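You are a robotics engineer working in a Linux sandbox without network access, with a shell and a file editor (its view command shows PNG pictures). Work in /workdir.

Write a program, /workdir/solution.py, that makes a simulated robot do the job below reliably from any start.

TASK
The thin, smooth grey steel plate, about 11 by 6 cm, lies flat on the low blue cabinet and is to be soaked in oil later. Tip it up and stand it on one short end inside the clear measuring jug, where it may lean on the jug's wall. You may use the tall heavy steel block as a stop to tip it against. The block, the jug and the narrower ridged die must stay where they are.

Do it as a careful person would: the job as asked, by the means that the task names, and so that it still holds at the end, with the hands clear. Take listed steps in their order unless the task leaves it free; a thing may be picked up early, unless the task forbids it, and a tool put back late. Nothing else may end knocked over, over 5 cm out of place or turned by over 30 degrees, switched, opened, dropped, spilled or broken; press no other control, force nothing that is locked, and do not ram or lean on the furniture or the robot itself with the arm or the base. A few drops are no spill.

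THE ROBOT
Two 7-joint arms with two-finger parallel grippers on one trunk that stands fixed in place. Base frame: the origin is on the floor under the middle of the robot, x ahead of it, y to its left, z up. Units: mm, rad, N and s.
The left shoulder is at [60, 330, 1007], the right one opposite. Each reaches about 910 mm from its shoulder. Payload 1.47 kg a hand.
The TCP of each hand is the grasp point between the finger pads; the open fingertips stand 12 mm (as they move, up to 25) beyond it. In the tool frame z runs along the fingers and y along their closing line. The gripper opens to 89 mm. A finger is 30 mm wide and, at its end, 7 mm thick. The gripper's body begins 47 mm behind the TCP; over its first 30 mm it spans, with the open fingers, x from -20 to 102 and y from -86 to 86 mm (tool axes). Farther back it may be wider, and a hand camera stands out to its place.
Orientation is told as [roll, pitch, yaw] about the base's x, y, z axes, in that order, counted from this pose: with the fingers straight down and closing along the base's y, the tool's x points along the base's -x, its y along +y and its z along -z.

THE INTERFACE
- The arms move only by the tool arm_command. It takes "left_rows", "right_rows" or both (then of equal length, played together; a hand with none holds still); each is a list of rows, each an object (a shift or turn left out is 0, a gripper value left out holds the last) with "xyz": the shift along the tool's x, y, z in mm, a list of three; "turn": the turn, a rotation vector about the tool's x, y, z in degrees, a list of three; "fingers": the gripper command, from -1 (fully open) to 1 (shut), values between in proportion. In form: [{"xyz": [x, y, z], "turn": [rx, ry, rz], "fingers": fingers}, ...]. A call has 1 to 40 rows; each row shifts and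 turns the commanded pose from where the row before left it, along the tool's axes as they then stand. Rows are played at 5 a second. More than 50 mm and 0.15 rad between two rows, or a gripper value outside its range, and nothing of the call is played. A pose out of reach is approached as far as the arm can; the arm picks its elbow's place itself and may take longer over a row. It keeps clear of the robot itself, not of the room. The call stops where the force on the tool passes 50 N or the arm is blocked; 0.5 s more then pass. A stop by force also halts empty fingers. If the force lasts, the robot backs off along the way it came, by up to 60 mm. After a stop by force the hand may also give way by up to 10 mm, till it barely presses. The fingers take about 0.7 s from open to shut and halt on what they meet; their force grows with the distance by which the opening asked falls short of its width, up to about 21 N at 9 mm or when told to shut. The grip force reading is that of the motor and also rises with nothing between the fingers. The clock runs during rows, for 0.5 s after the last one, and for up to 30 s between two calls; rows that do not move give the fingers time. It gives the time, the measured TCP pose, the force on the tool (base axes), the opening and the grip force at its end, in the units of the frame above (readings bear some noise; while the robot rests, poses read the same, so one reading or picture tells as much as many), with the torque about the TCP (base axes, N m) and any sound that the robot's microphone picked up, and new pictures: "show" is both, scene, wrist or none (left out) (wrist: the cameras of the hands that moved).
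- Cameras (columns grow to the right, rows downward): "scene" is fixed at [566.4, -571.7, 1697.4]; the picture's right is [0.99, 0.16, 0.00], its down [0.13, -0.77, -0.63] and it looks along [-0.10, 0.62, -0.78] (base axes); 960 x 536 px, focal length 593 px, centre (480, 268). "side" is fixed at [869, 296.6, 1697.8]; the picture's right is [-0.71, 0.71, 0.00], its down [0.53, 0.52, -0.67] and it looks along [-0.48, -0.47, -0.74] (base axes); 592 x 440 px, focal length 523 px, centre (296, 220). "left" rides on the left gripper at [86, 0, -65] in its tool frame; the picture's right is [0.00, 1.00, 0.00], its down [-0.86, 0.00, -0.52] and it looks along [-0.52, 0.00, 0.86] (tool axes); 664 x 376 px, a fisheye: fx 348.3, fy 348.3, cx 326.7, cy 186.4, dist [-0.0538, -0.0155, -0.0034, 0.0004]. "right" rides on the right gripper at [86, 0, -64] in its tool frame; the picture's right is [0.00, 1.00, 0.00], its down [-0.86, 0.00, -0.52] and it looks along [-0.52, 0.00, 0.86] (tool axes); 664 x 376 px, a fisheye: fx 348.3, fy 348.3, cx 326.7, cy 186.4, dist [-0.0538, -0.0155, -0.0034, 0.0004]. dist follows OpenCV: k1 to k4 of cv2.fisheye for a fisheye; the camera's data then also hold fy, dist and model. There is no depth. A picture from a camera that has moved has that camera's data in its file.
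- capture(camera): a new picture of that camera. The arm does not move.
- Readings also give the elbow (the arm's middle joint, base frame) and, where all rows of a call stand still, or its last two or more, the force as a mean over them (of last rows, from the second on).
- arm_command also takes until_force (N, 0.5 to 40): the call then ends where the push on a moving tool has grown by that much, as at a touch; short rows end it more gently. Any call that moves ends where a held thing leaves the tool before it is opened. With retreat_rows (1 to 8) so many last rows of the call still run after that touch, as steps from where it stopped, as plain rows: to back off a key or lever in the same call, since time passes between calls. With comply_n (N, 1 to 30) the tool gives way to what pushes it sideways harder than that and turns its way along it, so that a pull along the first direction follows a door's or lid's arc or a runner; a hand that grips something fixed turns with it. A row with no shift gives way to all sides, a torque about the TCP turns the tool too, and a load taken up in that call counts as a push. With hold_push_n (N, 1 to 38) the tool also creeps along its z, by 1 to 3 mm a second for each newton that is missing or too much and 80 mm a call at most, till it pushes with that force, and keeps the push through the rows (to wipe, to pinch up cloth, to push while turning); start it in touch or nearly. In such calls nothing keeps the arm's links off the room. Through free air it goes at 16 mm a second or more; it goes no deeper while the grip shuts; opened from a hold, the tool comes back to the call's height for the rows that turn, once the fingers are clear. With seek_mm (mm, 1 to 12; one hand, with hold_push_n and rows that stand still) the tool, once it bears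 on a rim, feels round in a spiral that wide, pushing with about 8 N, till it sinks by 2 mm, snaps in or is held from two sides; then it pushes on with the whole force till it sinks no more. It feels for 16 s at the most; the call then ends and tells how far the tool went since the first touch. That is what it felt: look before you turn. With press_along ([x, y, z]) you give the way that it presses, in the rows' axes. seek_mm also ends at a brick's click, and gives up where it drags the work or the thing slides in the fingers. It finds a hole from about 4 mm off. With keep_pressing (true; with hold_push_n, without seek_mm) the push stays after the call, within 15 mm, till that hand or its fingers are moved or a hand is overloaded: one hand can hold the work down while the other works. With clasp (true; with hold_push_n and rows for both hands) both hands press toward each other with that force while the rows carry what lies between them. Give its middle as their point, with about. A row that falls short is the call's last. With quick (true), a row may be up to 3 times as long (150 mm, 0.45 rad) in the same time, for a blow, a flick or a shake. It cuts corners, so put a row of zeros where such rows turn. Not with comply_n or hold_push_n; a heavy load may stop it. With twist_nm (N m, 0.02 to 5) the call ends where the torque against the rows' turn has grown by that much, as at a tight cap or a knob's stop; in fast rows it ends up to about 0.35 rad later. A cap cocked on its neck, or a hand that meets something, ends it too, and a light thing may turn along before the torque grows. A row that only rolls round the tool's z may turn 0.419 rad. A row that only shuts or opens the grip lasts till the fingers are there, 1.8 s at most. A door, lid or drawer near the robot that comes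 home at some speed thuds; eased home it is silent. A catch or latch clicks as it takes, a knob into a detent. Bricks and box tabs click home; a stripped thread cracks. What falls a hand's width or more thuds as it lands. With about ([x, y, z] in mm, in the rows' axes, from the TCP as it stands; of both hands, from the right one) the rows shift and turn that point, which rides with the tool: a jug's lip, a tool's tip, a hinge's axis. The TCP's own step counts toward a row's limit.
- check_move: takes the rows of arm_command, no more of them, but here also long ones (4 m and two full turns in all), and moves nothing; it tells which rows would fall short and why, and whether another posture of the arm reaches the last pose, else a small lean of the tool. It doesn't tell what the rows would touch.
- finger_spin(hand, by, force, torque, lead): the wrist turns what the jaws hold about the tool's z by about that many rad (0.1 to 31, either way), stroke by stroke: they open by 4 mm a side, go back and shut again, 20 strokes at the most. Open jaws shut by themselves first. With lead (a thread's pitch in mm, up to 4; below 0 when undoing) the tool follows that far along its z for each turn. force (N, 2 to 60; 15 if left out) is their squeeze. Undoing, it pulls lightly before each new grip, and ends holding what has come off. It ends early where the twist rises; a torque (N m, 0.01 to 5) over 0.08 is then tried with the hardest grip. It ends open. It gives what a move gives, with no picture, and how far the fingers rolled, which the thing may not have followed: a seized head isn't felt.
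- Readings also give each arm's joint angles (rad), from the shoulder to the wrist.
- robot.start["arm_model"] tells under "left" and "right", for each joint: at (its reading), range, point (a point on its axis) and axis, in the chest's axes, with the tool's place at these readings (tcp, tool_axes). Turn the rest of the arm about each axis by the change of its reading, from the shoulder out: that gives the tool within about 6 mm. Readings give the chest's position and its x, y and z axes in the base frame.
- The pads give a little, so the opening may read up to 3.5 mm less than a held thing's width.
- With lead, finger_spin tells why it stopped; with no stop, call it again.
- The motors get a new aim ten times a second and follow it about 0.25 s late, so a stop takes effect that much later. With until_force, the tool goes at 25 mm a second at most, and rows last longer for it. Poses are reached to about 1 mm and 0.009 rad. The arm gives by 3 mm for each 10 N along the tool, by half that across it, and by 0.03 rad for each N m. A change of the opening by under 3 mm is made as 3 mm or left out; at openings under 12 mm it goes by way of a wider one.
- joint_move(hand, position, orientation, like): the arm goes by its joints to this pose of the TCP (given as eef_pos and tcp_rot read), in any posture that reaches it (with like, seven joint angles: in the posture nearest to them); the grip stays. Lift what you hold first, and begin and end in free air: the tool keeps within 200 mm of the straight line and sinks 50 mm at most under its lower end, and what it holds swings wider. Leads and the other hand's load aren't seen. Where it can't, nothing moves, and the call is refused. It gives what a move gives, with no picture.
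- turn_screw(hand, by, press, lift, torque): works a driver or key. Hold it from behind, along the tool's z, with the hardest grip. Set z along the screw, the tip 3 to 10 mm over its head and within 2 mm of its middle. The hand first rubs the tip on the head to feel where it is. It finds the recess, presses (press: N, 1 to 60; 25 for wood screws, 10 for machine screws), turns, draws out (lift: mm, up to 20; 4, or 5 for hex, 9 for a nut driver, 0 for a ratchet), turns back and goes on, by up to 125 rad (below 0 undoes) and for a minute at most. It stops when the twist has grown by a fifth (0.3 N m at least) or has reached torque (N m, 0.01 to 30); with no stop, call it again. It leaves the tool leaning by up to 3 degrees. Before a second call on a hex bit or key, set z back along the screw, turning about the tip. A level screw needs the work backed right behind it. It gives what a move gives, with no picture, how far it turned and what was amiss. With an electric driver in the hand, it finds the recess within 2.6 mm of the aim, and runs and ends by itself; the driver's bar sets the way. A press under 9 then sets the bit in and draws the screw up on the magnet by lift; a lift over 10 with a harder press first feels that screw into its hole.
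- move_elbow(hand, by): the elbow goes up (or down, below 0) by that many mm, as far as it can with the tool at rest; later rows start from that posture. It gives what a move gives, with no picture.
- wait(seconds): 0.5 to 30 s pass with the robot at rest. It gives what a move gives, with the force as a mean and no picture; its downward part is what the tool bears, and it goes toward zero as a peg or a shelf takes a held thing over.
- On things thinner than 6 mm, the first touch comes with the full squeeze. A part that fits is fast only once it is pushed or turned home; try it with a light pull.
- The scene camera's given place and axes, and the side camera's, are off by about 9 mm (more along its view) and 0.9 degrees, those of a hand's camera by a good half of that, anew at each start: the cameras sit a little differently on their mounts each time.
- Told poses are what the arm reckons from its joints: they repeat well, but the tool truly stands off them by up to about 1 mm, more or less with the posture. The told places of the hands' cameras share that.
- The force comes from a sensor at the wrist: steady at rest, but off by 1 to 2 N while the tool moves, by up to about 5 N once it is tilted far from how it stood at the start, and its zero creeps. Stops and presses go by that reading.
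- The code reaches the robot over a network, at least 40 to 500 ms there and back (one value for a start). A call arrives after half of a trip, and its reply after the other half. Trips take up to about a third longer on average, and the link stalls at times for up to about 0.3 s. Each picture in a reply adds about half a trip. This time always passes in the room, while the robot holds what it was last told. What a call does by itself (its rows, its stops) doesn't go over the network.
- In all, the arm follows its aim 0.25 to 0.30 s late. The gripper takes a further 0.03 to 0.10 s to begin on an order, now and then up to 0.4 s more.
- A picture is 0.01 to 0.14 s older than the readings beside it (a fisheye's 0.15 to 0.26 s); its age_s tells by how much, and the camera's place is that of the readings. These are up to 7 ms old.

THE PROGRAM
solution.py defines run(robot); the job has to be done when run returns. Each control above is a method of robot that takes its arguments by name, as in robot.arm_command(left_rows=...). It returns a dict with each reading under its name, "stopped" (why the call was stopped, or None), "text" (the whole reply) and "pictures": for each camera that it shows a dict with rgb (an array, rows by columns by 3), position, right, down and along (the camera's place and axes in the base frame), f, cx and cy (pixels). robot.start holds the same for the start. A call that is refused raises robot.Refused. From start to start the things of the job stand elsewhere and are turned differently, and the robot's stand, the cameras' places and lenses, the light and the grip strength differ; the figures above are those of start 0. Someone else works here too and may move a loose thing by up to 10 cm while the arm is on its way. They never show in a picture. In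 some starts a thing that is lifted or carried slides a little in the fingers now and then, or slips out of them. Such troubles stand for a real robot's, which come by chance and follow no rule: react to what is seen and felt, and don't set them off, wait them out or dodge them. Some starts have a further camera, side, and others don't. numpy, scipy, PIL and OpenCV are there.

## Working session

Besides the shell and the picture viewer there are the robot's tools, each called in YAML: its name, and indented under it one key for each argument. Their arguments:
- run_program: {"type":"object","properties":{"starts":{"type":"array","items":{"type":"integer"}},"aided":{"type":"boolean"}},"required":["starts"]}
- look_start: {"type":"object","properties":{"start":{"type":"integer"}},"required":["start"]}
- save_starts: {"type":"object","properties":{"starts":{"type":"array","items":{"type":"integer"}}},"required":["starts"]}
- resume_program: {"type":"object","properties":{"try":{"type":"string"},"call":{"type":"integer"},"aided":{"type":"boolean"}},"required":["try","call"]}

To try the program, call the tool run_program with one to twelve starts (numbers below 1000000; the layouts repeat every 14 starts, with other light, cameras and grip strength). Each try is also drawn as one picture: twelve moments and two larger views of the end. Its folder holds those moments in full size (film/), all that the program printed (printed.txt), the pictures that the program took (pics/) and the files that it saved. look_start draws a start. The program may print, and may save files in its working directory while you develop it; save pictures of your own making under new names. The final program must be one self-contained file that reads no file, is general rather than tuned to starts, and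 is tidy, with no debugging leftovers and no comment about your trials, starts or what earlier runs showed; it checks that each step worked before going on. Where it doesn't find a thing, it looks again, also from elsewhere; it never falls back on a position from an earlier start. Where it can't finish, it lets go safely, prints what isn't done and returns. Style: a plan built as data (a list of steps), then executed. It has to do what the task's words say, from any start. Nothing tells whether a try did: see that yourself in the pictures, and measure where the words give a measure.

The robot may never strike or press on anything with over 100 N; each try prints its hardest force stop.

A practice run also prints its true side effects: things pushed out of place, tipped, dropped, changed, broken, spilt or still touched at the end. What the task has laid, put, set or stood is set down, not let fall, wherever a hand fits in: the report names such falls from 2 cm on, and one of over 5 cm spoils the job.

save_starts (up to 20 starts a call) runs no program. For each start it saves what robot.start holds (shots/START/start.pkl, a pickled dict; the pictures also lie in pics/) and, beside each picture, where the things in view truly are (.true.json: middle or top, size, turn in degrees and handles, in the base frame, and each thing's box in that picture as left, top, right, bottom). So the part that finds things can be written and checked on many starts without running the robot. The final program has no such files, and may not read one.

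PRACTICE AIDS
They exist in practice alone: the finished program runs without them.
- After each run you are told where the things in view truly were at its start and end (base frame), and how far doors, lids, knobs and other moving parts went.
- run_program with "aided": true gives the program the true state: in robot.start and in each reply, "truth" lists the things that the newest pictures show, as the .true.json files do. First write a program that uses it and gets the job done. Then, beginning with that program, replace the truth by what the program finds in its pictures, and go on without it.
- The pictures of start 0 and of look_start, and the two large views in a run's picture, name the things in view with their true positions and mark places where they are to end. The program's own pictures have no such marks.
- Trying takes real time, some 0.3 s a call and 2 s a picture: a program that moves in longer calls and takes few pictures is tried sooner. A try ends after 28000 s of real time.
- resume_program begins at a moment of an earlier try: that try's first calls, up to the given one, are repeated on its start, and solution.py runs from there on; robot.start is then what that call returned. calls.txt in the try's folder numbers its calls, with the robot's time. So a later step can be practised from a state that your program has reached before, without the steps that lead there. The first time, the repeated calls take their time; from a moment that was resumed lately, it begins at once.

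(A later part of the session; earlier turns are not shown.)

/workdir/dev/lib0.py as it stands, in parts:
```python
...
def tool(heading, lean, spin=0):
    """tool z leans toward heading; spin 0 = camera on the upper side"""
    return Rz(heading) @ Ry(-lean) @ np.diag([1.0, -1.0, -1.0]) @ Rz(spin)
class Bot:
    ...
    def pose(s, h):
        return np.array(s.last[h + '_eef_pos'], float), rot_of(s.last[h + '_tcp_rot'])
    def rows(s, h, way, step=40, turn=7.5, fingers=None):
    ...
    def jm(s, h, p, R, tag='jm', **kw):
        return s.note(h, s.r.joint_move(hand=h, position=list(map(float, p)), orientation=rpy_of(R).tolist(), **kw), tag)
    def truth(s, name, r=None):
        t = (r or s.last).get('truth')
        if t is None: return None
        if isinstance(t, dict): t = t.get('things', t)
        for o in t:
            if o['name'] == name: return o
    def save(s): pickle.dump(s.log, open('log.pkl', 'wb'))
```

View /workdir/dev/v.png

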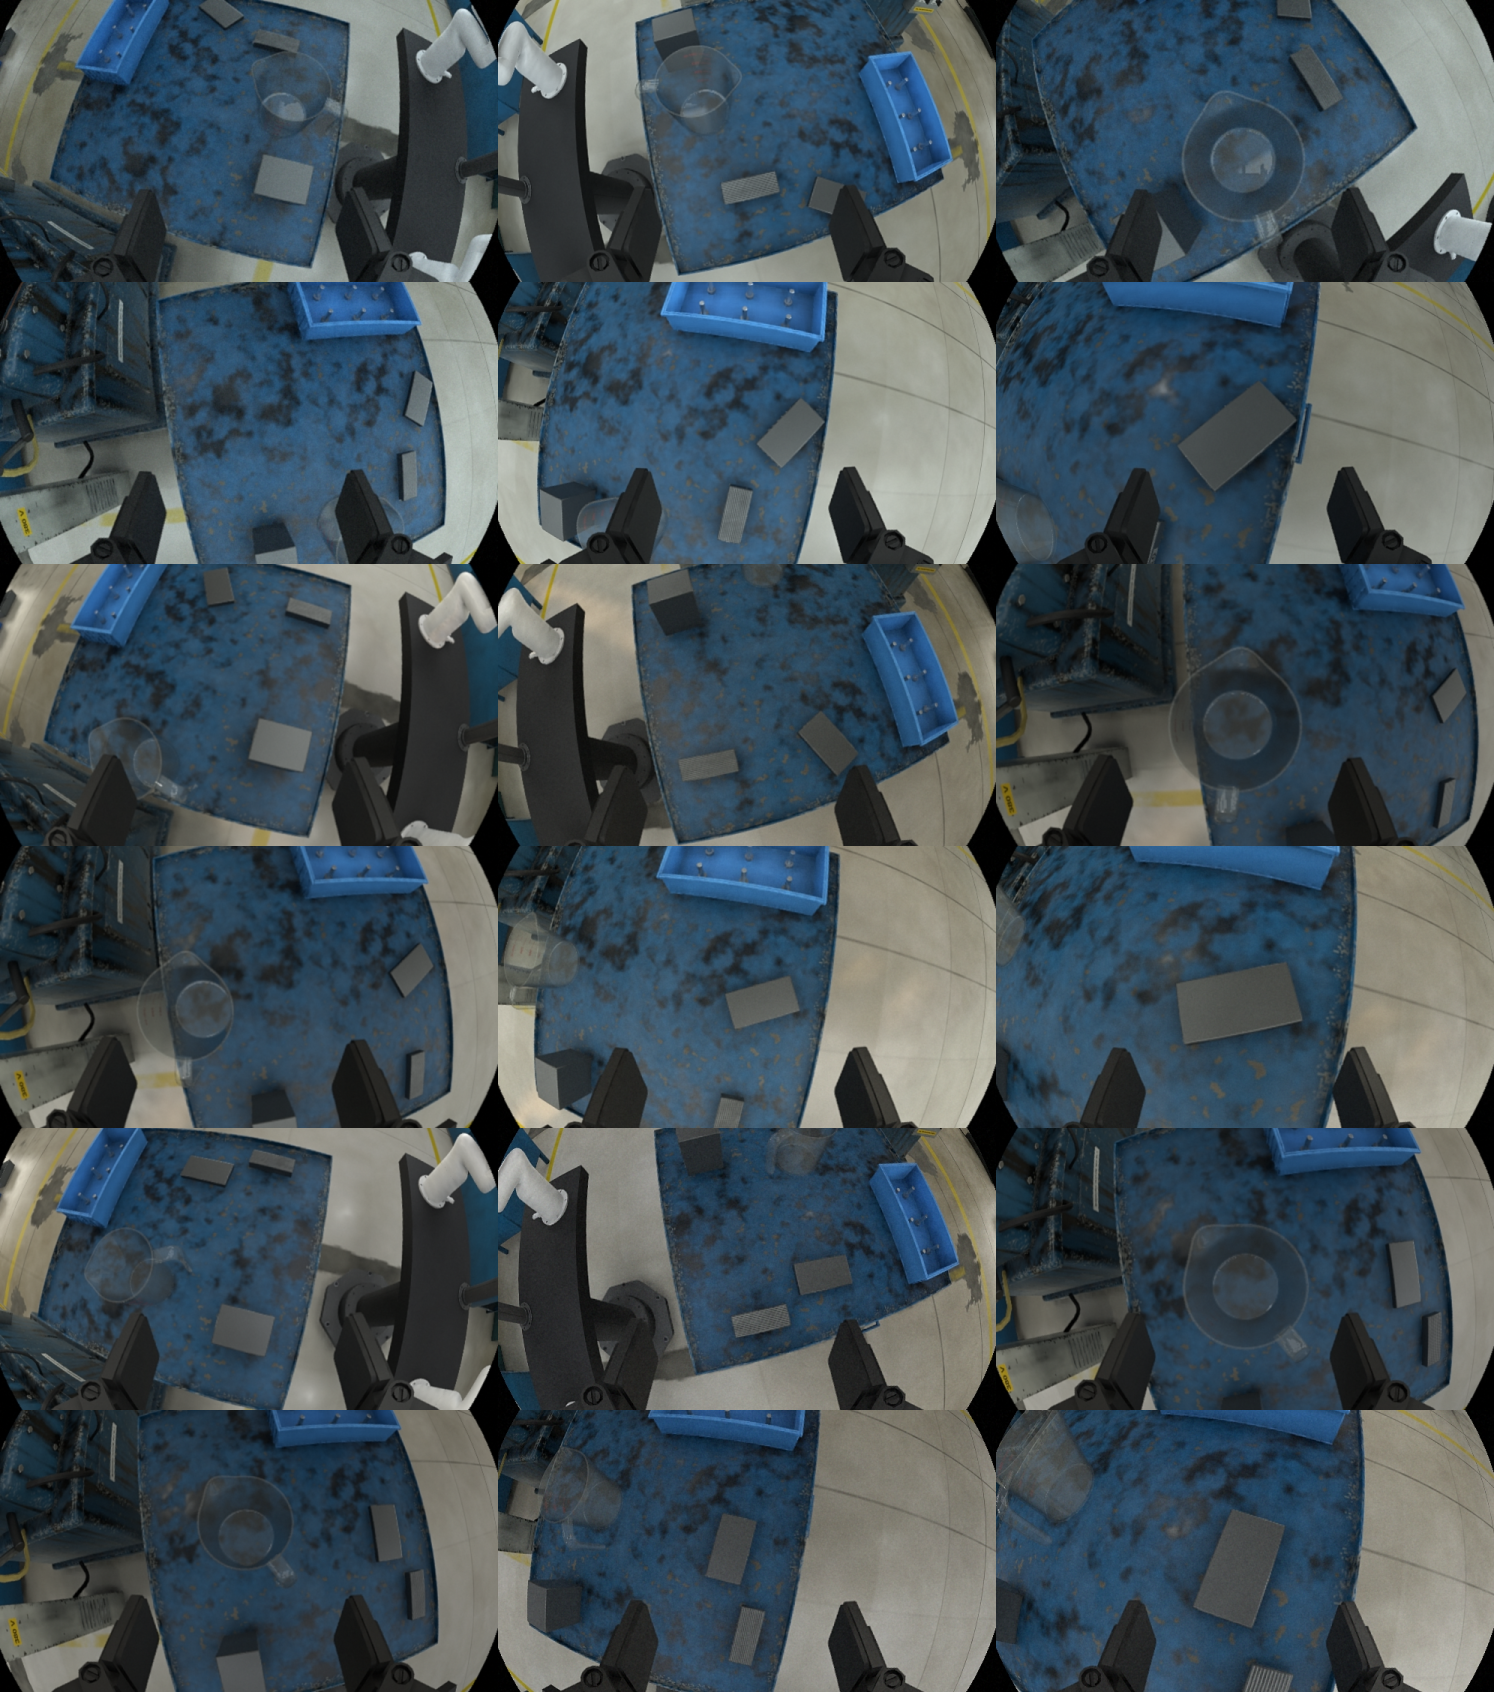

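run_program:
  starts: [7,8,23,10,11,12,13]
  aided: true

```text
start 7: the program ran to its end; ended at 17 s after 5 calls; force stops 0; side effects: none; picture: runs/005_start7/film.png
truly, at the start (base frame, mm): steel plate middle [786.0, -143.0, 847.0], turned 46.0 degrees; oil jug middle [746.0, 51.0, 912.0], turned -150.0 degrees; steel block middle [520.0, 220.0, 900.0], turned 0.0 degrees
truly, at the end (base frame, mm): steel plate middle [786.0, -143.0, 847.0], turned 46.0 degrees; oil jug middle [746.0, 51.0, 912.0], turned -150.0 degrees; rolling die middle [550.0, -162.0, 851.0], turned -3.0 degrees; M10 screw blank middle [927.0, -115.0, 868.0], turned 0.0 degrees; M10 screw blank middle [927.0, -40.0, 868.0], turned 0.0 degrees; parts bin middle [955.0, -40.0, 877.0], turned 0.0 degrees; M10 screw blank middle [983.0, -115.0, 868.0], turned 0.0 degrees; M10 screw blank middle [927.0, 35.0, 868.0], turned 0.0 degrees; M10 screw blank middle [983.0, -40.0, 868.0], turned 0.0 degrees; steel block middle [520.0, 220.0, 900.0], turned 0.0 degrees; roller cabinet dies drawer middle [802.0, -32.0, 690.0], slid to 0.0 (shut 0.0, open 360.0); M10 screw blank middle [983.0, 35.0, 868.0], turned 0.0 degrees
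truly, parts that move: roller cabinet dies drawer slides from 0 (shut) to 360 (open) mm: 0 at the start, 0 to 0 on the way, 0 at the end

start 8: the program ran to its end; ended at 17 s after 5 calls; force stops 0; side effects: none; picture: runs/005_start8/film.png
truly, at the start (base frame, mm): steel plate middle [763.0, -149.0, 847.0], turned 72.0 degrees; oil jug middle [679.0, 44.0, 912.0], turned -127.0 degrees; steel block middle [520.0, 220.0, 900.0], turned 0.0 degrees
truly, at the end (base frame, mm): steel plate middle [763.0, -149.0, 847.0], turned 72.0 degrees; oil jug middle [679.0, 44.0, 912.0], turned -127.0 degrees; rolling die middle [550.0, -135.0, 851.0], turned -3.0 degrees; M10 screw blank middle [927.0, -115.0, 868.0], turned 0.0 degrees; M10 screw blank middle [927.0, -40.0, 868.0], turned 0.0 degrees; parts bin middle [955.0, -40.0, 877.0], turned 0.0 degrees; M10 screw blank middle [983.0, -115.0, 868.0], turned 0.0 degrees; steel block middle [520.0, 220.0, 900.0], turned 0.0 degrees; M10 screw blank middle [927.0, 35.0, 868.0], turned 0.0 degrees; roller cabinet dies drawer middle [802.0, -32.0, 690.0], slid to 0.0 (shut 0.0, open 360.0); M10 screw blank middle [983.0, -40.0, 868.0], turned 0.0 degrees; M10 screw blank middle [983.0, 35.0, 868.0], turned 0.0 degrees
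truly, parts that move: roller cabinet dies drawer slides from 0 (shut) to 360 (open) mm: 0 at the start, 0 to 0 on the way, 0 at the end

start 23: the program ran to its end; ended at 18 s after 5 calls; force stops 0; side effects: none; picture: runs/005_start23/film.png
truly, at the start (base frame, mm): steel plate middle [701.0, -152.0, 847.0], turned 180.0 degrees; oil jug middle [849.0, 246.0, 912.0], turned 101.0 degrees; steel block middle [520.0, 220.0, 900.0], turned 0.0 degrees
truly, at the end (base frame, mm): steel plate middle [701.0, -152.0, 847.0], turned 180.0 degrees; oil jug middle [849.0, 246.0, 912.0], turned 101.0 degrees; rolling die middle [526.0, -85.0, 851.0], turned -3.0 degrees; M10 screw blank middle [927.0, -115.0, 868.0], turned 0.0 degrees; steel block middle [520.0, 220.0, 900.0], turned 0.0 degrees; M10 screw blank middle [927.0, -40.0, 868.0], turned 0.0 degrees; roller cabinet dies drawer middle [802.0, -32.0, 690.0], slid to 0.0 (shut 0.0, open 360.0); parts bin middle [955.0, -40.0, 877.0], turned 0.0 degrees; M10 screw blank middle [983.0, -115.0, 868.0], turned 0.0 degrees; M10 screw blank middle [927.0, 35.0, 868.0], turned 0.0 degrees; M10 screw blank middle [983.0, -40.0, 868.0], turned 0.0 degrees; M10 screw blank middle [983.0, 35.0, 868.0], turned 0.0 degrees
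truly, parts that move: roller cabinet dies drawer slides from 0 (shut) to 360 (open) mm: 0 at the start, 0 to 0 on the way, 0 at the end

start 10: the program ran to its end; ended at 18 s after 5 calls; force stops 0; side effects: none; picture: runs/005_start10/film.png
truly, at the start (base frame, mm): steel plate middle [704.0, -100.0, 847.0], turned 81.0 degrees; oil jug middle [681.0, 156.0, 912.0], turned 8.0 degrees; rolling die middle [550.0, -127.0, 851.0], turned -3.0 degrees
truly, at the end (base frame, mm): steel plate middle [704.0, -100.0, 847.0], turned 81.0 degrees; oil jug middle [681.0, 156.0, 912.0], turned 8.0 degrees; rolling die middle [550.0, -127.0, 851.0], turned -3.0 degrees; steel block middle [520.0, 270.0, 900.0], turned 0.0 degrees; M10 screw blank middle [927.0, -65.0, 868.0], turned 0.0 degrees; M10 screw blank middle [927.0, 10.0, 868.0], turned 0.0 degrees; roller cabinet dies drawer middle [802.0, 18.0, 690.0], slid to 0.0 (shut 0.0, open 360.0); parts bin middle [955.0, 10.0, 877.0], turned 0.0 degrees; M10 screw blank middle [983.0, -65.0, 868.0], turned 0.0 degrees; M10 screw blank middle [927.0, 85.0, 868.0], turned 0.0 degrees; M10 screw blank middle [983.0, 10.0, 868.0], turned 0.0 degrees; M10 screw blank middle [983.0, 85.0, 868.0], turned 0.0 degrees
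truly, parts that move: roller cabinet dies drawer slides from 0 (shut) to 360 (open) mm: 0 at the start, 0 to 0 on the way, 0 at the end

start 11: the program ran to its end; ended at 18 s after 5 calls; force stops 0; side effects: none; picture: runs/005_start11/film.png
truly, at the start (base frame, mm): steel plate middle [680.0, -107.0, 847.0], turned -57.0 degrees; oil jug middle [815.0, 223.0, 912.0], turned 78.0 degrees; steel block middle [520.0, 170.0, 900.0], turned 0.0 degrees; rolling die middle [550.0, -172.0, 851.0], turned -3.0 degrees
truly, at the end (base frame, mm): steel plate middle [680.0, -107.0, 847.0], turned -57.0 degrees; oil jug middle [815.0, 223.0, 912.0], turned 78.0 degrees; rolling die middle [550.0, -172.0, 851.0], turned -3.0 degrees; steel block middle [520.0, 170.0, 900.0], turned 0.0 degrees; M10 screw blank middle [927.0, -90.0, 868.0], turned 0.0 degrees; M10 screw blank middle [927.0, -165.0, 868.0], turned 0.0 degrees; M10 screw blank middle [927.0, -15.0, 868.0], turned 0.0 degrees; parts bin middle [955.0, -90.0, 877.0], turned 0.0 degrees; M10 screw blank middle [983.0, -90.0, 868.0], turned 0.0 degrees; M10 screw blank middle [983.0, -165.0, 868.0], turned 0.0 degrees; M10 screw blank middle [983.0, -15.0, 868.0], turned 0.0 degrees

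start 12: the program ran to its end; ended at 16 s after 5 calls; force stops 0; side effects: none; picture: runs/005_start12/film.png
truly, at the start (base frame, mm): steel plate middle [740.0, -140.0, 847.0], turned -64.0 degrees; oil jug middle [655.0, 244.0, 912.0], turned 96.0 degrees
truly, at the end (base frame, mm): steel plate middle [740.0, -140.0, 847.0], turned -64.0 degrees; oil jug middle [655.0, 244.0, 912.0], turned 96.0 degrees; rolling die middle [490.0, -85.0, 851.0], turned -3.0 degrees; M10 screw blank middle [927.0, -115.0, 868.0], turned 0.0 degrees; M10 screw blank middle [927.0, -40.0, 868.0], turned 0.0 degrees; steel block middle [520.0, 220.0, 900.0], turned 0.0 degrees; parts bin middle [955.0, -40.0, 877.0], turned 0.0 degrees; M10 screw blank middle [983.0, -115.0, 868.0], turned 0.0 degrees; roller cabinet dies drawer middle [802.0, -32.0, 690.0], slid to 0.0 (shut 0.0, open 360.0); M10 screw blank middle [927.0, 35.0, 868.0], turned 0.0 degrees; M10 screw blank middle [983.0, -40.0, 868.0], turned 0.0 degrees; M10 screw blank middle [983.0, 35.0, 868.0], turned 0.0 degrees
truly, parts that move: roller cabinet dies drawer slides from 0 (shut) to 360 (open) mm: 0 at the start, 0 to 0 on the way, 0 at the end

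start 13: the program ran to its end; ended at 18 s after 5 calls; force stops 0; side effects: none; picture: runs/005_start13/film.png
truly, at the start (base frame, mm): steel plate middle [759.0, -106.0, 847.0], turned 58.0 degrees; oil jug middle [738.0, 132.0, 912.0], turned 35.0 degrees; steel block middle [520.0, 220.0, 900.0], turned 0.0 degrees; rolling die middle [550.0, -169.0, 851.0], turned -3.0 degrees
truly, at the end (base frame, mm): steel plate middle [759.0, -106.0, 847.0], turned 58.0 degrees; oil jug middle [738.0, 132.0, 912.0], turned 35.0 degrees; rolling die middle [550.0, -169.0, 851.0], turned -3.0 degrees; M10 screw blank middle [927.0, -115.0, 868.0], turned 0.0 degrees; M10 screw blank middle [927.0, -40.0, 868.0], turned 0.0 degrees; parts bin middle [955.0, -40.0, 877.0], turned 0.0 degrees; M10 screw blank middle [927.0, 35.0, 868.0], turned 0.0 degrees; M10 screw blank middle [983.0, -115.0, 868.0], turned 0.0 degrees; roller cabinet dies drawer middle [802.0, -32.0, 690.0], slid to 0.0 (shut 0.0, open 360.0); steel block middle [520.0, 220.0, 900.0], turned 0.0 degrees; M10 screw blank middle [983.0, -40.0, 868.0], turned 0.0 degrees; M10 screw blank middle [983.0, 35.0, 868.0], turned 0.0 degrees
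truly, parts that move: roller cabinet dies drawer slides from 0 (shut) to 360 (open) mm: 0 at the start, 0 to 0 on the way, 0 at the end
```

```bash
cd /workdir; mkdir -p src; cat > src/a_head.py <<'EOF'
"""Tip the steel plate up and stand it on a short end in the measuring jug.

The hand cameras survey the cabinet. One hand takes the plate by its long edges and tips it
onto a short end; the hand nearer to the jug takes it there by its faces and sets it down in
the jug. Every stage is planned as a list of steps from what was seen last, and is planned
anew when a step's check fails. Units are mm, N and degrees, in the robot's base frame.
"""
from dataclasses import dataclass, field, replace
from itertools import combinations, product

import cv2
import numpy as np
from scipy.optimize import least_squares
from scipy.spatial.transform import Rotation

HANDS = ("left", "right")
UP = np.array([0.0, 0.0, 1.0])

# Sizes of the things: length, width, height.
CABINET = (640, 600, 12)        # the top and the lip round it
PLATE = (110, 60, 14)
PLATE_ON_EDGE = (110, 14, 60)
PLATE_ON_END = (60, 14, 110)
DIE = (100, 40, 22)
BLOCK = (80, 60, 120)
BIN = (130, 260, 75)
JUG = (120, 120, 145)
JUG_FLOOR, JUG_BASE, JUG_SPOUT, JUG_HANDLE = 4, 43, 72, 101   # a thickness and three radii


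# ---------------------------------------------------------------- geometry

def about(axis, degrees):
    return Rotation.from_euler(axis, degrees, degrees=True).as_matrix()


def wrap(angle, period=360):
    return (angle + period / 2) % period - period / 2


def toward(heading):
    return np.array([np.cos(np.radians(heading)), np.sin(np.radians(heading)), 0.0])


def bearing(vector):
    return float(np.degrees(np.arctan2(vector[1], vector[0])))


def tool_pose(reply, hand):
    """The measured TCP and the tool's axes (as columns)."""
    turn = Rotation.from_euler("xyz", reply[hand + "_tcp_rot"]).as_matrix()
    return np.array(reply[hand + "_eef_pos"], float), turn @ np.diag([-1.0, 1.0, -1.0])


def fingertip(opening):
    """How far the fingertips stand beyond the TCP: they swing forward as they shut."""
    return np.sqrt(55.0 ** 2 - (opening / 2 - 9) ** 2) - 30


def finger_boxes(opening):
    """Pads, backs and knuckles of both fingers as (low, high) corners in the tool frame."""
    gap, tip = opening / 2, fingertip(opening)
    one = [((-15, gap, tip - 45), (15, gap + 8, tip)),
           ((-10, gap, tip - 48), (10, gap + 17, tip - 18)),
           ((-10, gap, tip - 70), (10, gap + 34, tip - 48)),
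           ((-8, gap, -80), (8, min(gap + 53, 87), -45))]
    return one + [((a[0], -b[1], a[2]), (b[0], -a[1], b[2])) for a, b in one]


def corners(low, high):
    return np.array(list(product(*zip(low, high))), float)


@dataclass(frozen=True)
class Thing:
    """Something that stands level: the middle of its foot, its turn and its size."""
    foot: np.ndarray
    yaw: float
    size: tuple
    score: float = 1.0

    @property
    def middle(self):
        return self.foot + UP * self.size[2] / 2

    @property
    def top(self):
        return self.foot + UP * self.size[2]

    def distance(self, points):
        """Distance of points from the thing's box, below zero inside it."""
        out = np.abs((points - self.middle) @ about("z", self.yaw)) - np.array(self.size) / 2
        return np.linalg.norm(np.maximum(out, 0), axis=-1) + np.minimum(out.max(-1), 0)


EOF
cat > src/b_views.py <<'EOF'
# ---------------------------------------------------------------- pictures

class View:
    """One fisheye picture of a hand camera, with the fingers masked out."""

    def __init__(self, reply, hand, mount=(0,) * 6):
        picture = reply["pictures"][hand]
        self.hand = hand
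        self.focal = np.array([picture["f"], picture["fy"]], float)
        self.centre = np.array([picture["cx"], picture["cy"]], float)
        self.dist = np.array(picture["dist"], float)
        self.told_place = np.array(picture["position"], float)
        self.told_axes = np.array([picture[k] for k in ("right", "down", "along")], float).T
        self.correct(mount)
        rgb = picture["rgb"].astype(np.float32)
        self.red = np.log(cv2.GaussianBlur(rgb[..., 0], (0, 0), 0.6) + 12)
        self.grey = np.log(cv2.GaussianBlur(rgb.mean(-1), (0, 0), 0.6) + 12)
        self.blue = np.log(cv2.GaussianBlur(rgb[..., 2], (0, 0), 0.6) + 12) - self.red
        self.clear = np.zeros(rgb.shape[:2], np.float32)
        cv2.circle(self.clear, tuple(self.centre.astype(int)), int(0.93 * self.focal[0]), 1, -1)
        tcp, axes = tool_pose(reply, hand)
        for low, high in finger_boxes(reply[hand + "_opening"]):
            self.hide(tcp + corners(np.subtract(low, 3), np.add(high, 3)) @ axes.T)

    def correct(self, mount):
        """Apply the camera's mounting error: a shift and a turn in its own axes."""
        self.place = self.told_place + self.told_axes @ mount[:3]
        self.axes = self.told_axes @ Rotation.from_rotvec(mount[3:], degrees=True).as_matrix()

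    def hide(self, points):
        cv2.fillConvexPoly(self.clear, cv2.convexHull(self.pixels(points).astype(np.int32)), 0)

    def pixels(self, points):
        local = (points - self.place) @ self.axes
        radius = np.hypot(local[..., 0], local[..., 1]) + 1e-9
        angle = np.minimum(np.arctan2(radius, local[..., 2]), 1.5)
        angle = angle * np.polyval([*self.dist[::-1], 1], angle ** 2)
        return self.centre + self.focal * local[..., :2] * (angle / radius)[..., None]

    def sample(self, channel, points):
        """A channel's values at a grid of points, and where they are in plain sight."""
        pixels = self.pixels(points).astype(np.float32)
        values = cv2.remap(getattr(self, channel), pixels, None, cv2.INTER_LINEAR,
                           borderMode=cv2.BORDER_REPLICATE)
        return values, cv2.remap(self.clear, pixels, None, cv2.INTER_LINEAR) > 0.99


def level_grid(middle, half, step):
    """Points of a level square; x grows with the first index and y with the second."""
    ticks = np.arange(-(half // step), half // step + 1) * step
    return middle + np.stack(np.meshgrid(ticks, ticks, [0], indexing="ij"), -1)[:, :, 0]


def blur(image, sigma):
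    return cv2.GaussianBlur(image, (0, 0), sigma)


def shrink(mask, by):
    return cv2.erode(mask.astype(np.uint8), np.ones((2 * by + 1,) * 2, np.uint8)) > 0


# ---------------------------------------------------------------- calibration

def paint_pattern(view, grid):
    """The stains on blue paint as they would lie on this grid, and where they are seen."""
    red, seen = view.sample("red", grid)
    blue, _ = view.sample("blue", grid)
    return blur(red, 0.8) - blur(red, 5), seen & (blur(blue, 5) > 0.3)


def rough_top_height(views):
    """The height at which the views agree best on the cabinet's stains."""
    def agreement(height):
        grid = level_grid(np.array([*SEARCH_MIDDLE, height]), SEARCH_HALF, 6)
        maps = [np.clip(pattern, -0.15, 0.15) * seen
                for pattern, seen in (paint_pattern(view, grid) for view in views)]
        return sum((a * b).sum() for a, b in combinations(maps, 2))
    return max(np.arange(*SEARCH_HEIGHTS, 8.0), key=agreement)


def stain_matches(first, second, grid, patch=12, search=9):
    """Pairs of grid points at which two rectified views show the same stains."""
    (a, a_seen), (b, b_seen) = first, second
    usable = shrink(a_seen, patch) & shrink(b_seen, patch)
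    reach, step = patch + search, grid[1, 0, 0] - grid[0, 0, 0]
    for i, j in product(range(reach, len(a) - reach, patch), repeat=2):
        if not usable[i, j]:
            continue
        fit = cv2.matchTemplate(b[i - reach:i + reach + 1, j - reach:j + reach + 1],
                                a[i - patch:i + patch + 1, j - patch:j + patch + 1],
                                cv2.TM_CCOEFF_NORMED)
        u, v = np.unravel_index(fit.argmax(), fit.shape)
        if fit[u, v] > 0.75 and 0 < u < 2 * search and 0 < v < 2 * search:
            shift = [u + peak_offset(fit[u - 1:u + 2, v]), v + peak_offset(fit[u, v - 1:v + 2])]
            yield grid[i, j], grid[i, j] + np.append(np.subtract(shift, search), 0) * step


def peak_offset(three):
    left, top, right = three
    return 0.5 * (right - left) / max(2 * top - left - right, 1e-9)


def calibrate(views):
    """Each camera's mounting error and the top's height, from stains seen in several views."""
    def apply(guess):
        mounts = dict(zip(HANDS, guess[:12].reshape(2, 6)))
        for view in views:
            view.correct(mounts[view.hand])
        return mounts

    def on_top(view, rays, height):
        rays = rays @ view.axes.T
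        return (view.place + rays * (height - view.place[2]) / rays[:, 2:])[:, :2]

    def misfit(guess):
        apply(guess)
        gaps = [on_top(a, p, guess[12]) - on_top(b, q, guess[12]) for a, p, b, q in pairs]
        return np.append(np.concatenate(gaps), guess[:12] / np.tile([4] * 3 + [0.4] * 3, 2))

    guess = np.append(np.zeros(12), rough_top_height(views))
    for step in (3.0, 2.0):
        grid = level_grid(np.array([*SEARCH_MIDDLE, guess[12]]), SEARCH_HALF, step)
        pairs = []
        for (a, first), (b, second) in combinations([(v, paint_pattern(v, grid)) for v in views], 2):
            found = np.array(list(stain_matches(first, second, grid)))
            if len(found):
                pairs.append((a, (found[:, 0] - a.place) @ a.axes, b, (found[:, 1] - b.place) @ b.axes))
        if sum(len(pair[1]) for pair in pairs) < 100:
            return None
        for loss in ("soft_l1", "cauchy"):
            guess = least_squares(misfit, guess, loss=loss, x_scale="jac").x
        mounts = apply(guess)
        if DEBUG: r = misfit(guess)[:-12]; print('  calib', step, len(r) // 2, 'med', np.median(np.abs(r)).round(2), guess.round(1))
    return mounts, guess[12]


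EOF
cat > dev/t1.py <<'EOF'
import glob,pickle,time,sys
DEBUG=True
SEARCH_MIDDLE=(730,50);SEARCH_HALF=440;SEARCH_HEIGHTS=(740,941)
for f in ('a_head','b_views'): exec(open(f'/workdir/src/{f}.py').read())
np.set_printoptions(suppress=True,linewidth=200)
out={}
for d in sorted(glob.glob('runs/00[45]_start*')):
    L=dict(pickle.load(open(d+'/log.pkl','rb')))
    views=[View(L[t],h) for t in ('start','A','B') for h in HANDS]
    t=time.time(); print(d, rough_top_height(views)); out[d]=calibrate(views); 
print(time.time()-t)
pickle.dump(out,open('dev/calib.pkl','wb'))
EOF
python3 dev/t1.py | grep -v "calib 3"
```

```text
runs/004_start0 844.0
  calib 2.0 1946 med 0.6 [ -1.3   3.7 -10.6   0.5  -0.1  -0.1  -3.   -1.9 -10.7   0.2   0.5  -0.7 840.2]
runs/004_start1 844.0
  calib 2.0 1739 med 0.73 [  9.    6.1  11.    0.6  -0.5  -0.2   2.4  -0.1   5.8   0.1   0.    0.1 841.2]
runs/004_start2 844.0
  calib 2.0 1570 med 0.7 [  1.8   2.    6.1  -0.1   0.3   0.    4.4   1.    3.7  -0.4   0.2  -0.7 841.1]
runs/004_start3 852.0
  calib 2.0 1714 med 0.47 [ -4.9  -3.1  12.5  -0.    0.4   0.6   3.2   0.9   7.2   0.6  -0.   -0.1 840.1]
runs/004_start4 844.0
  calib 2.0 1344 med 0.66 [  1.9   3.5  -8.3   0.3  -0.8   0.2   0.6   0.6  -9.6   0.3  -0.2  -0.8 841. ]
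runs/004_start5 836.0
  calib 2.0 1689 med 0.54 [  0.9   2.2  -0.1  -0.4  -0.5   0.   -0.5  -0.1  -5.9  -0.2   0.2  -0.1 839.6]
runs/004_start6 836.0
  calib 2.0 1107 med 1.03 [ -5.3  -2.8 -11.6  -0.6   0.4   0.8   1.    4.3  -0.7   0.2   0.4  -0.2 846.1]
runs/005_start10 836.0
  calib 2.0 1526 med 0.91 [  4.7   0.9  -7.4  -0.    0.1  -0.2  -1.2   4.3 -15.5   0.    0.3  -0.4 843.8]
runs/005_start11 836.0
  calib 2.0 1471 med 0.62 [ -0.8  -0.2  -1.6  -0.4  -0.4  -0.5  -4.1   1.7 -12.6  -0.1   0.   -0.6 839.6]
runs/005_start12 844.0
  calib 2.0 1869 med 0.6 [  0.   11.    2.3   0.7   0.7  -0.7  -3.1  -1.    2.   -0.4   0.5   0.  840.5]
runs/005_start13 844.0
  calib 2.0 975 med 0.62 [  5.7   5.7   2.6  -0.5  -0.3   0.3  -1.9  -0.7  -1.    0.2   0.5   0.1 841.1]
runs/005_start23 836.0
  calib 2.0 1971 med 0.43 [  0.8   0.7  -2.3   0.1   0.4   0.   -1.2  -3.7  -5.1  -0.5  -0.1   0.2 840.9]
runs/005_start7 836.0
  calib 2.0 934 med 0.45 [ -3.6   1.5  -0.2  -0.2   0.2   0.6   5.6   0.2   2.9   0.2   0.5   0.4 841.3]
runs/005_start8 852.0
  calib 2.0 1238 med 0.82 [  2.    2.4  -9.5   0.6  -0.2   0.3   2.9  -1.8  -2.2   0.3  -0.5  -0.5 841.5]
2.510784149169922
```

```bash
cd /workdir; cat > dev/t2.py <<'EOF'
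import glob,pickle,time,sys
DEBUG=False
SEARCH_MIDDLE=(730,50);SEARCH_HALF=440;SEARCH_HEIGHTS=(740,941)
for f in ('a_head','b_views'): exec(open(f'/workdir/src/{f}.py').read())
np.set_printoptions(suppress=True,linewidth=200)
cal=pickle.load(open('dev/calib.pkl','rb'))
for d in ['runs/004_start6','runs/005_start10','runs/004_start0']:
    L=dict(pickle.load(open(d+'/log.pkl','rb')))
    m,z=cal[d]
    names=[(t,h) for t in ('start','A','B') for h in HANDS]+[('Cjug','left'),('Cplate','right')]
    views=[View(L[t],h,m[h]) for t,h in names]
    grid=level_grid(np.array([*SEARCH_MIDDLE,z]),440,2.)
    P=[paint_pattern(v,grid) for v in views]
    print(d,[ (L[t]['pictures'][h]['age_s']) for t,h in names])
    for i,j in combinations(range(8),2):
        f=np.array(list(stain_matches(P[i],P[j],grid)))
        if len(f)>10:
            e=(f[:,1]-f[:,0])[:,:2]; print(names[i],names[j],len(f),np.median(e,0).round(1),np.median(np.abs(e-np.median(e,0)),0).round(1))
    if d.endswith('10'): break
EOF
python3 dev/t2.py
```

```text
runs/004_start6 [0.231, 0.19, 0.248, 0.173, 0.231, 0.189, 0.237, 0.176]
('start', 'left') ('start', 'right') 78 [ 2.8 -3.6] [1.5 0.9]
('start', 'left') ('A', 'left') 76 [ 0.6 -2. ] [6.2 2.3]
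('start', 'left') ('A', 'right') 73 [ 2.2 -3. ] [1.6 1.5]
('start', 'left') ('B', 'left') 21 [-7.7 -0.8] [2.5 0.6]
('start', 'left') ('B', 'right') 36 [-1.8 -0.2] [2.  0.7]
('start', 'left') ('Cjug', 'left') 31 [-4.5 -2.3] [2.7 0.4]
('start', 'left') ('Cplate', 'right') 20 [-6.5 11.5] [0.6 0.9]
('start', 'right') ('A', 'left') 73 [ 2.3 -0.4] [0.6 0.4]
('start', 'right') ('A', 'right') 112 [-0.4 -0.3] [0.3 0.3]
('start', 'right') ('B', 'left') 35 [-0.3 -0.4] [0.4 0.4]
('start', 'right') ('B', 'right') 60 [ 0.4 -0.4] [0.8 0.6]
('start', 'right') ('Cjug', 'left') 48 [-0.4  0.6] [0.8 0.8]
('start', 'right') ('Cplate', 'right') 41 [0.2 5.6] [1.5 1.3]
('A', 'left') ('A', 'right') 153 [-1.7  0.2] [1.5 0.4]
('A', 'left') ('B', 'left') 80 [-1.2 -0.7] [1.1 0.6]
('A', 'left') ('B', 'right') 75 [ 0.7 -0.4] [2.9 0.7]
('A', 'left') ('Cjug', 'left') 71 [ 0.2 -1.5] [2.2 1. ]
('A', 'left') ('Cplate', 'right') 62 [-0.4  8.4] [0.4 2.9]
('A', 'right') ('B', 'left') 79 [-0.  -0.3] [0.4 0.6]
('A', 'right') ('B', 'right') 98 [ 1.9 -0.6] [1.4 0.6]
('A', 'right') ('Cjug', 'left') 83 [ 0.9 -0.6] [0.8 1.5]
('A', 'right') ('Cplate', 'right') 76 [0.2 7.9] [0.7 1.9]
('B', 'left') ('B', 'right') 78 [ 2.1 -0.1] [0.8 0.8]
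('B', 'left') ('Cjug', 'left') 98 [ 0.4 -0.2] [1.  1.1]
('B', 'left') ('Cplate', 'right') 60 [-0.6  8.2] [1.4 1.5]
('B', 'right') ('Cjug', 'left') 84 [-1.5  1.4] [0.5 0.8]
('B', 'right') ('Cplate', 'right') 89 [-3.7  9. ] [0.8 1.9]
('Cjug', 'left') ('Cplate', 'right') 59 [-1.4  8.3] [1.4 2.5]
runs/005_start10 [0.245, 0.188, 0.231, 0.175, 0.245, 0.188, 0.253, 0.188]
('start', 'left') ('start', 'right') 148 [ 0.6 -0. ] [0.5 0.7]
('start', 'left') ('A', 'left') 135 [0.  1.2] [0.6 0.6]
('start', 'left') ('A', 'right') 95 [0.7 0.6] [0.5 0.5]
('start', 'left') ('B', 'left') 77 [0.9 0.6] [0.8 0.9]
('start', 'left') ('B', 'right') 74 [-0.3  0.6] [0.4 0.7]
('start', 'left') ('Cjug', 'left') 81 [-6.6 -3.1] [0.7 1.2]
('start', 'left') ('Cplate', 'right') 53 [2.5 5.9] [1.3 1.2]
('start', 'right') ('A', 'left') 103 [-0.7  0.7] [0.4 0.5]
('start', 'right') ('A', 'right') 106 [-0.1  0.5] [0.4 0.4]
('start', 'right') ('B', 'left') 47 [ 0.8 -0.6] [0.4 0.6]
('start', 'right') ('B', 'right') 54 [-1.8 -0.1] [0.5 0.7]
('start', 'right') ('Cjug', 'left') 47 [-7.8 -3.6] [0.5 0.3]
('start', 'right') ('Cplate', 'right') 46 [2.4 4.5] [1.1 0.8]
('A', 'left') ('A', 'right') 132 [0.9 0. ] [0.3 0.5]
('A', 'left') ('B', 'left') 132 [ 1.2 -0.7] [0.4 0.9]
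('A', 'left') ('B', 'right') 84 [-0.4 -1. ] [1.1 0.9]
('A', 'left') ('Cjug', 'left') 122 [-6.8 -4.8] [1.  1.4]
('A', 'left') ('Cplate', 'right') 68 [3.2 5. ] [1.3 1.3]
('A', 'right') ('B', 'left') 63 [ 0.3 -1.2] [0.5 0.4]
('A', 'right') ('B', 'right') 81 [-1.8 -1.2] [0.7 0.8]
('A', 'right') ('Cjug', 'left') 61 [-7.8 -4.7] [1. 1.]
('A', 'right') ('Cplate', 'right') 83 [1.7 4.4] [1.5 1.3]
('B', 'left') ('B', 'right') 108 [-1.2  0. ] [1.2 1.3]
('B', 'left') ('Cjug', 'left') 129 [-7.3 -4.4] [1.1 1.7]
('B', 'left') ('Cplate', 'right') 76 [1.7 6.3] [0.9 1. ]
('B', 'right') ('Cjug', 'left') 110 [-6.2 -4.5] [0.5 1. ]
('B', 'right') ('Cplate', 'right') 93 [3.4 6. ] [1.5 2.1]
('Cjug', 'left') ('Cplate', 'right') 67 [10.2  9.9] [0.8 2.1]
```

```bash
cd /workdir; cat > dev/e3.py <<'EOF'
def both(b, ways, tag):
    out = {}
    for h, (a, z) in ways.items():
        a, z = np.array(a, float), np.array(z, float)
        n = int(max(np.linalg.norm(z[:3]-a[:3])/40, np.abs(z[3:]-a[3:]).sum()/8))+1
        way = [(v[:3], tool(*v[3:])) for v in np.linspace(a, z, n + 1)[1:]]
        out[h + '_rows'] = b.rows(h, way, step=49, turn=8.5)
    m = max(map(len, out.values())) + 4
    for k in out: out[k] += [{}] * (m - len(out[k]))
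    r = b.r.arm_command(**out, show='wrist'); b.last = r; b.log.append((tag, r))
    if r['stopped']: print(tag, r['stopped'])
def run(robot):
    b = Bot(robot); b.log.append(('start', robot.start))
    T = {o['name']: o for o in robot.start['truth']}
    A = {'right': [600, -190, 1200, 80, 50, 0], 'left': [600, 270, 1220, -80, 50, 0]}
    B = {'right': [680, -130, 1170, 10, 33, 0], 'left': [700, 200, 1190, -10, 33, 0]}
    D = {'right': [540, -130, 1170, 20, 18, 0], 'left': [540, 150, 1220, -20, 18, 0]}
    S = {'right': list(b.pose('right')[0]) + [80, 0, -100], 'left': list(b.pose('left')[0]) + [-80, 0, 100]}
    both(b, {h: (S[h], A[h]) for h in A}, 'A')
    both(b, {h: (A[h], B[h]) for h in A}, 'B')
    both(b, {h: (B[h], D[h]) for h in A}, 'D')
    jug = b.truth('oil jug') or T['oil jug']; jy = np.radians(jug['yaw']); J = np.array(jug['centre']) - 14 * np.array([np.cos(jy), np.sin(jy), 0])
    pl = b.truth('steel plate') or T['steel plate']; c = np.array(pl['centre'])
    hd = np.degrees(np.arctan2(J[1] - 330, J[0] - 60))
    C = {'right': [c[0] - 70, c[1] - 20, 980, 15, 50, 0], 'left': [J[0] - 30 * np.cos(np.radians(hd)), J[1] - 30 * np.sin(np.radians(hd)), 1120, hd, 35, 0]}
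    both(b, {'right': (D['right'], C['right'])}, 'Cplate')
    both(b, {'left': (D['left'], C['left'])}, 'Cjug')
    b.save()
EOF
cat dev/lib0.py dev/e3.py > solution.py
```

```text
(no output)
```

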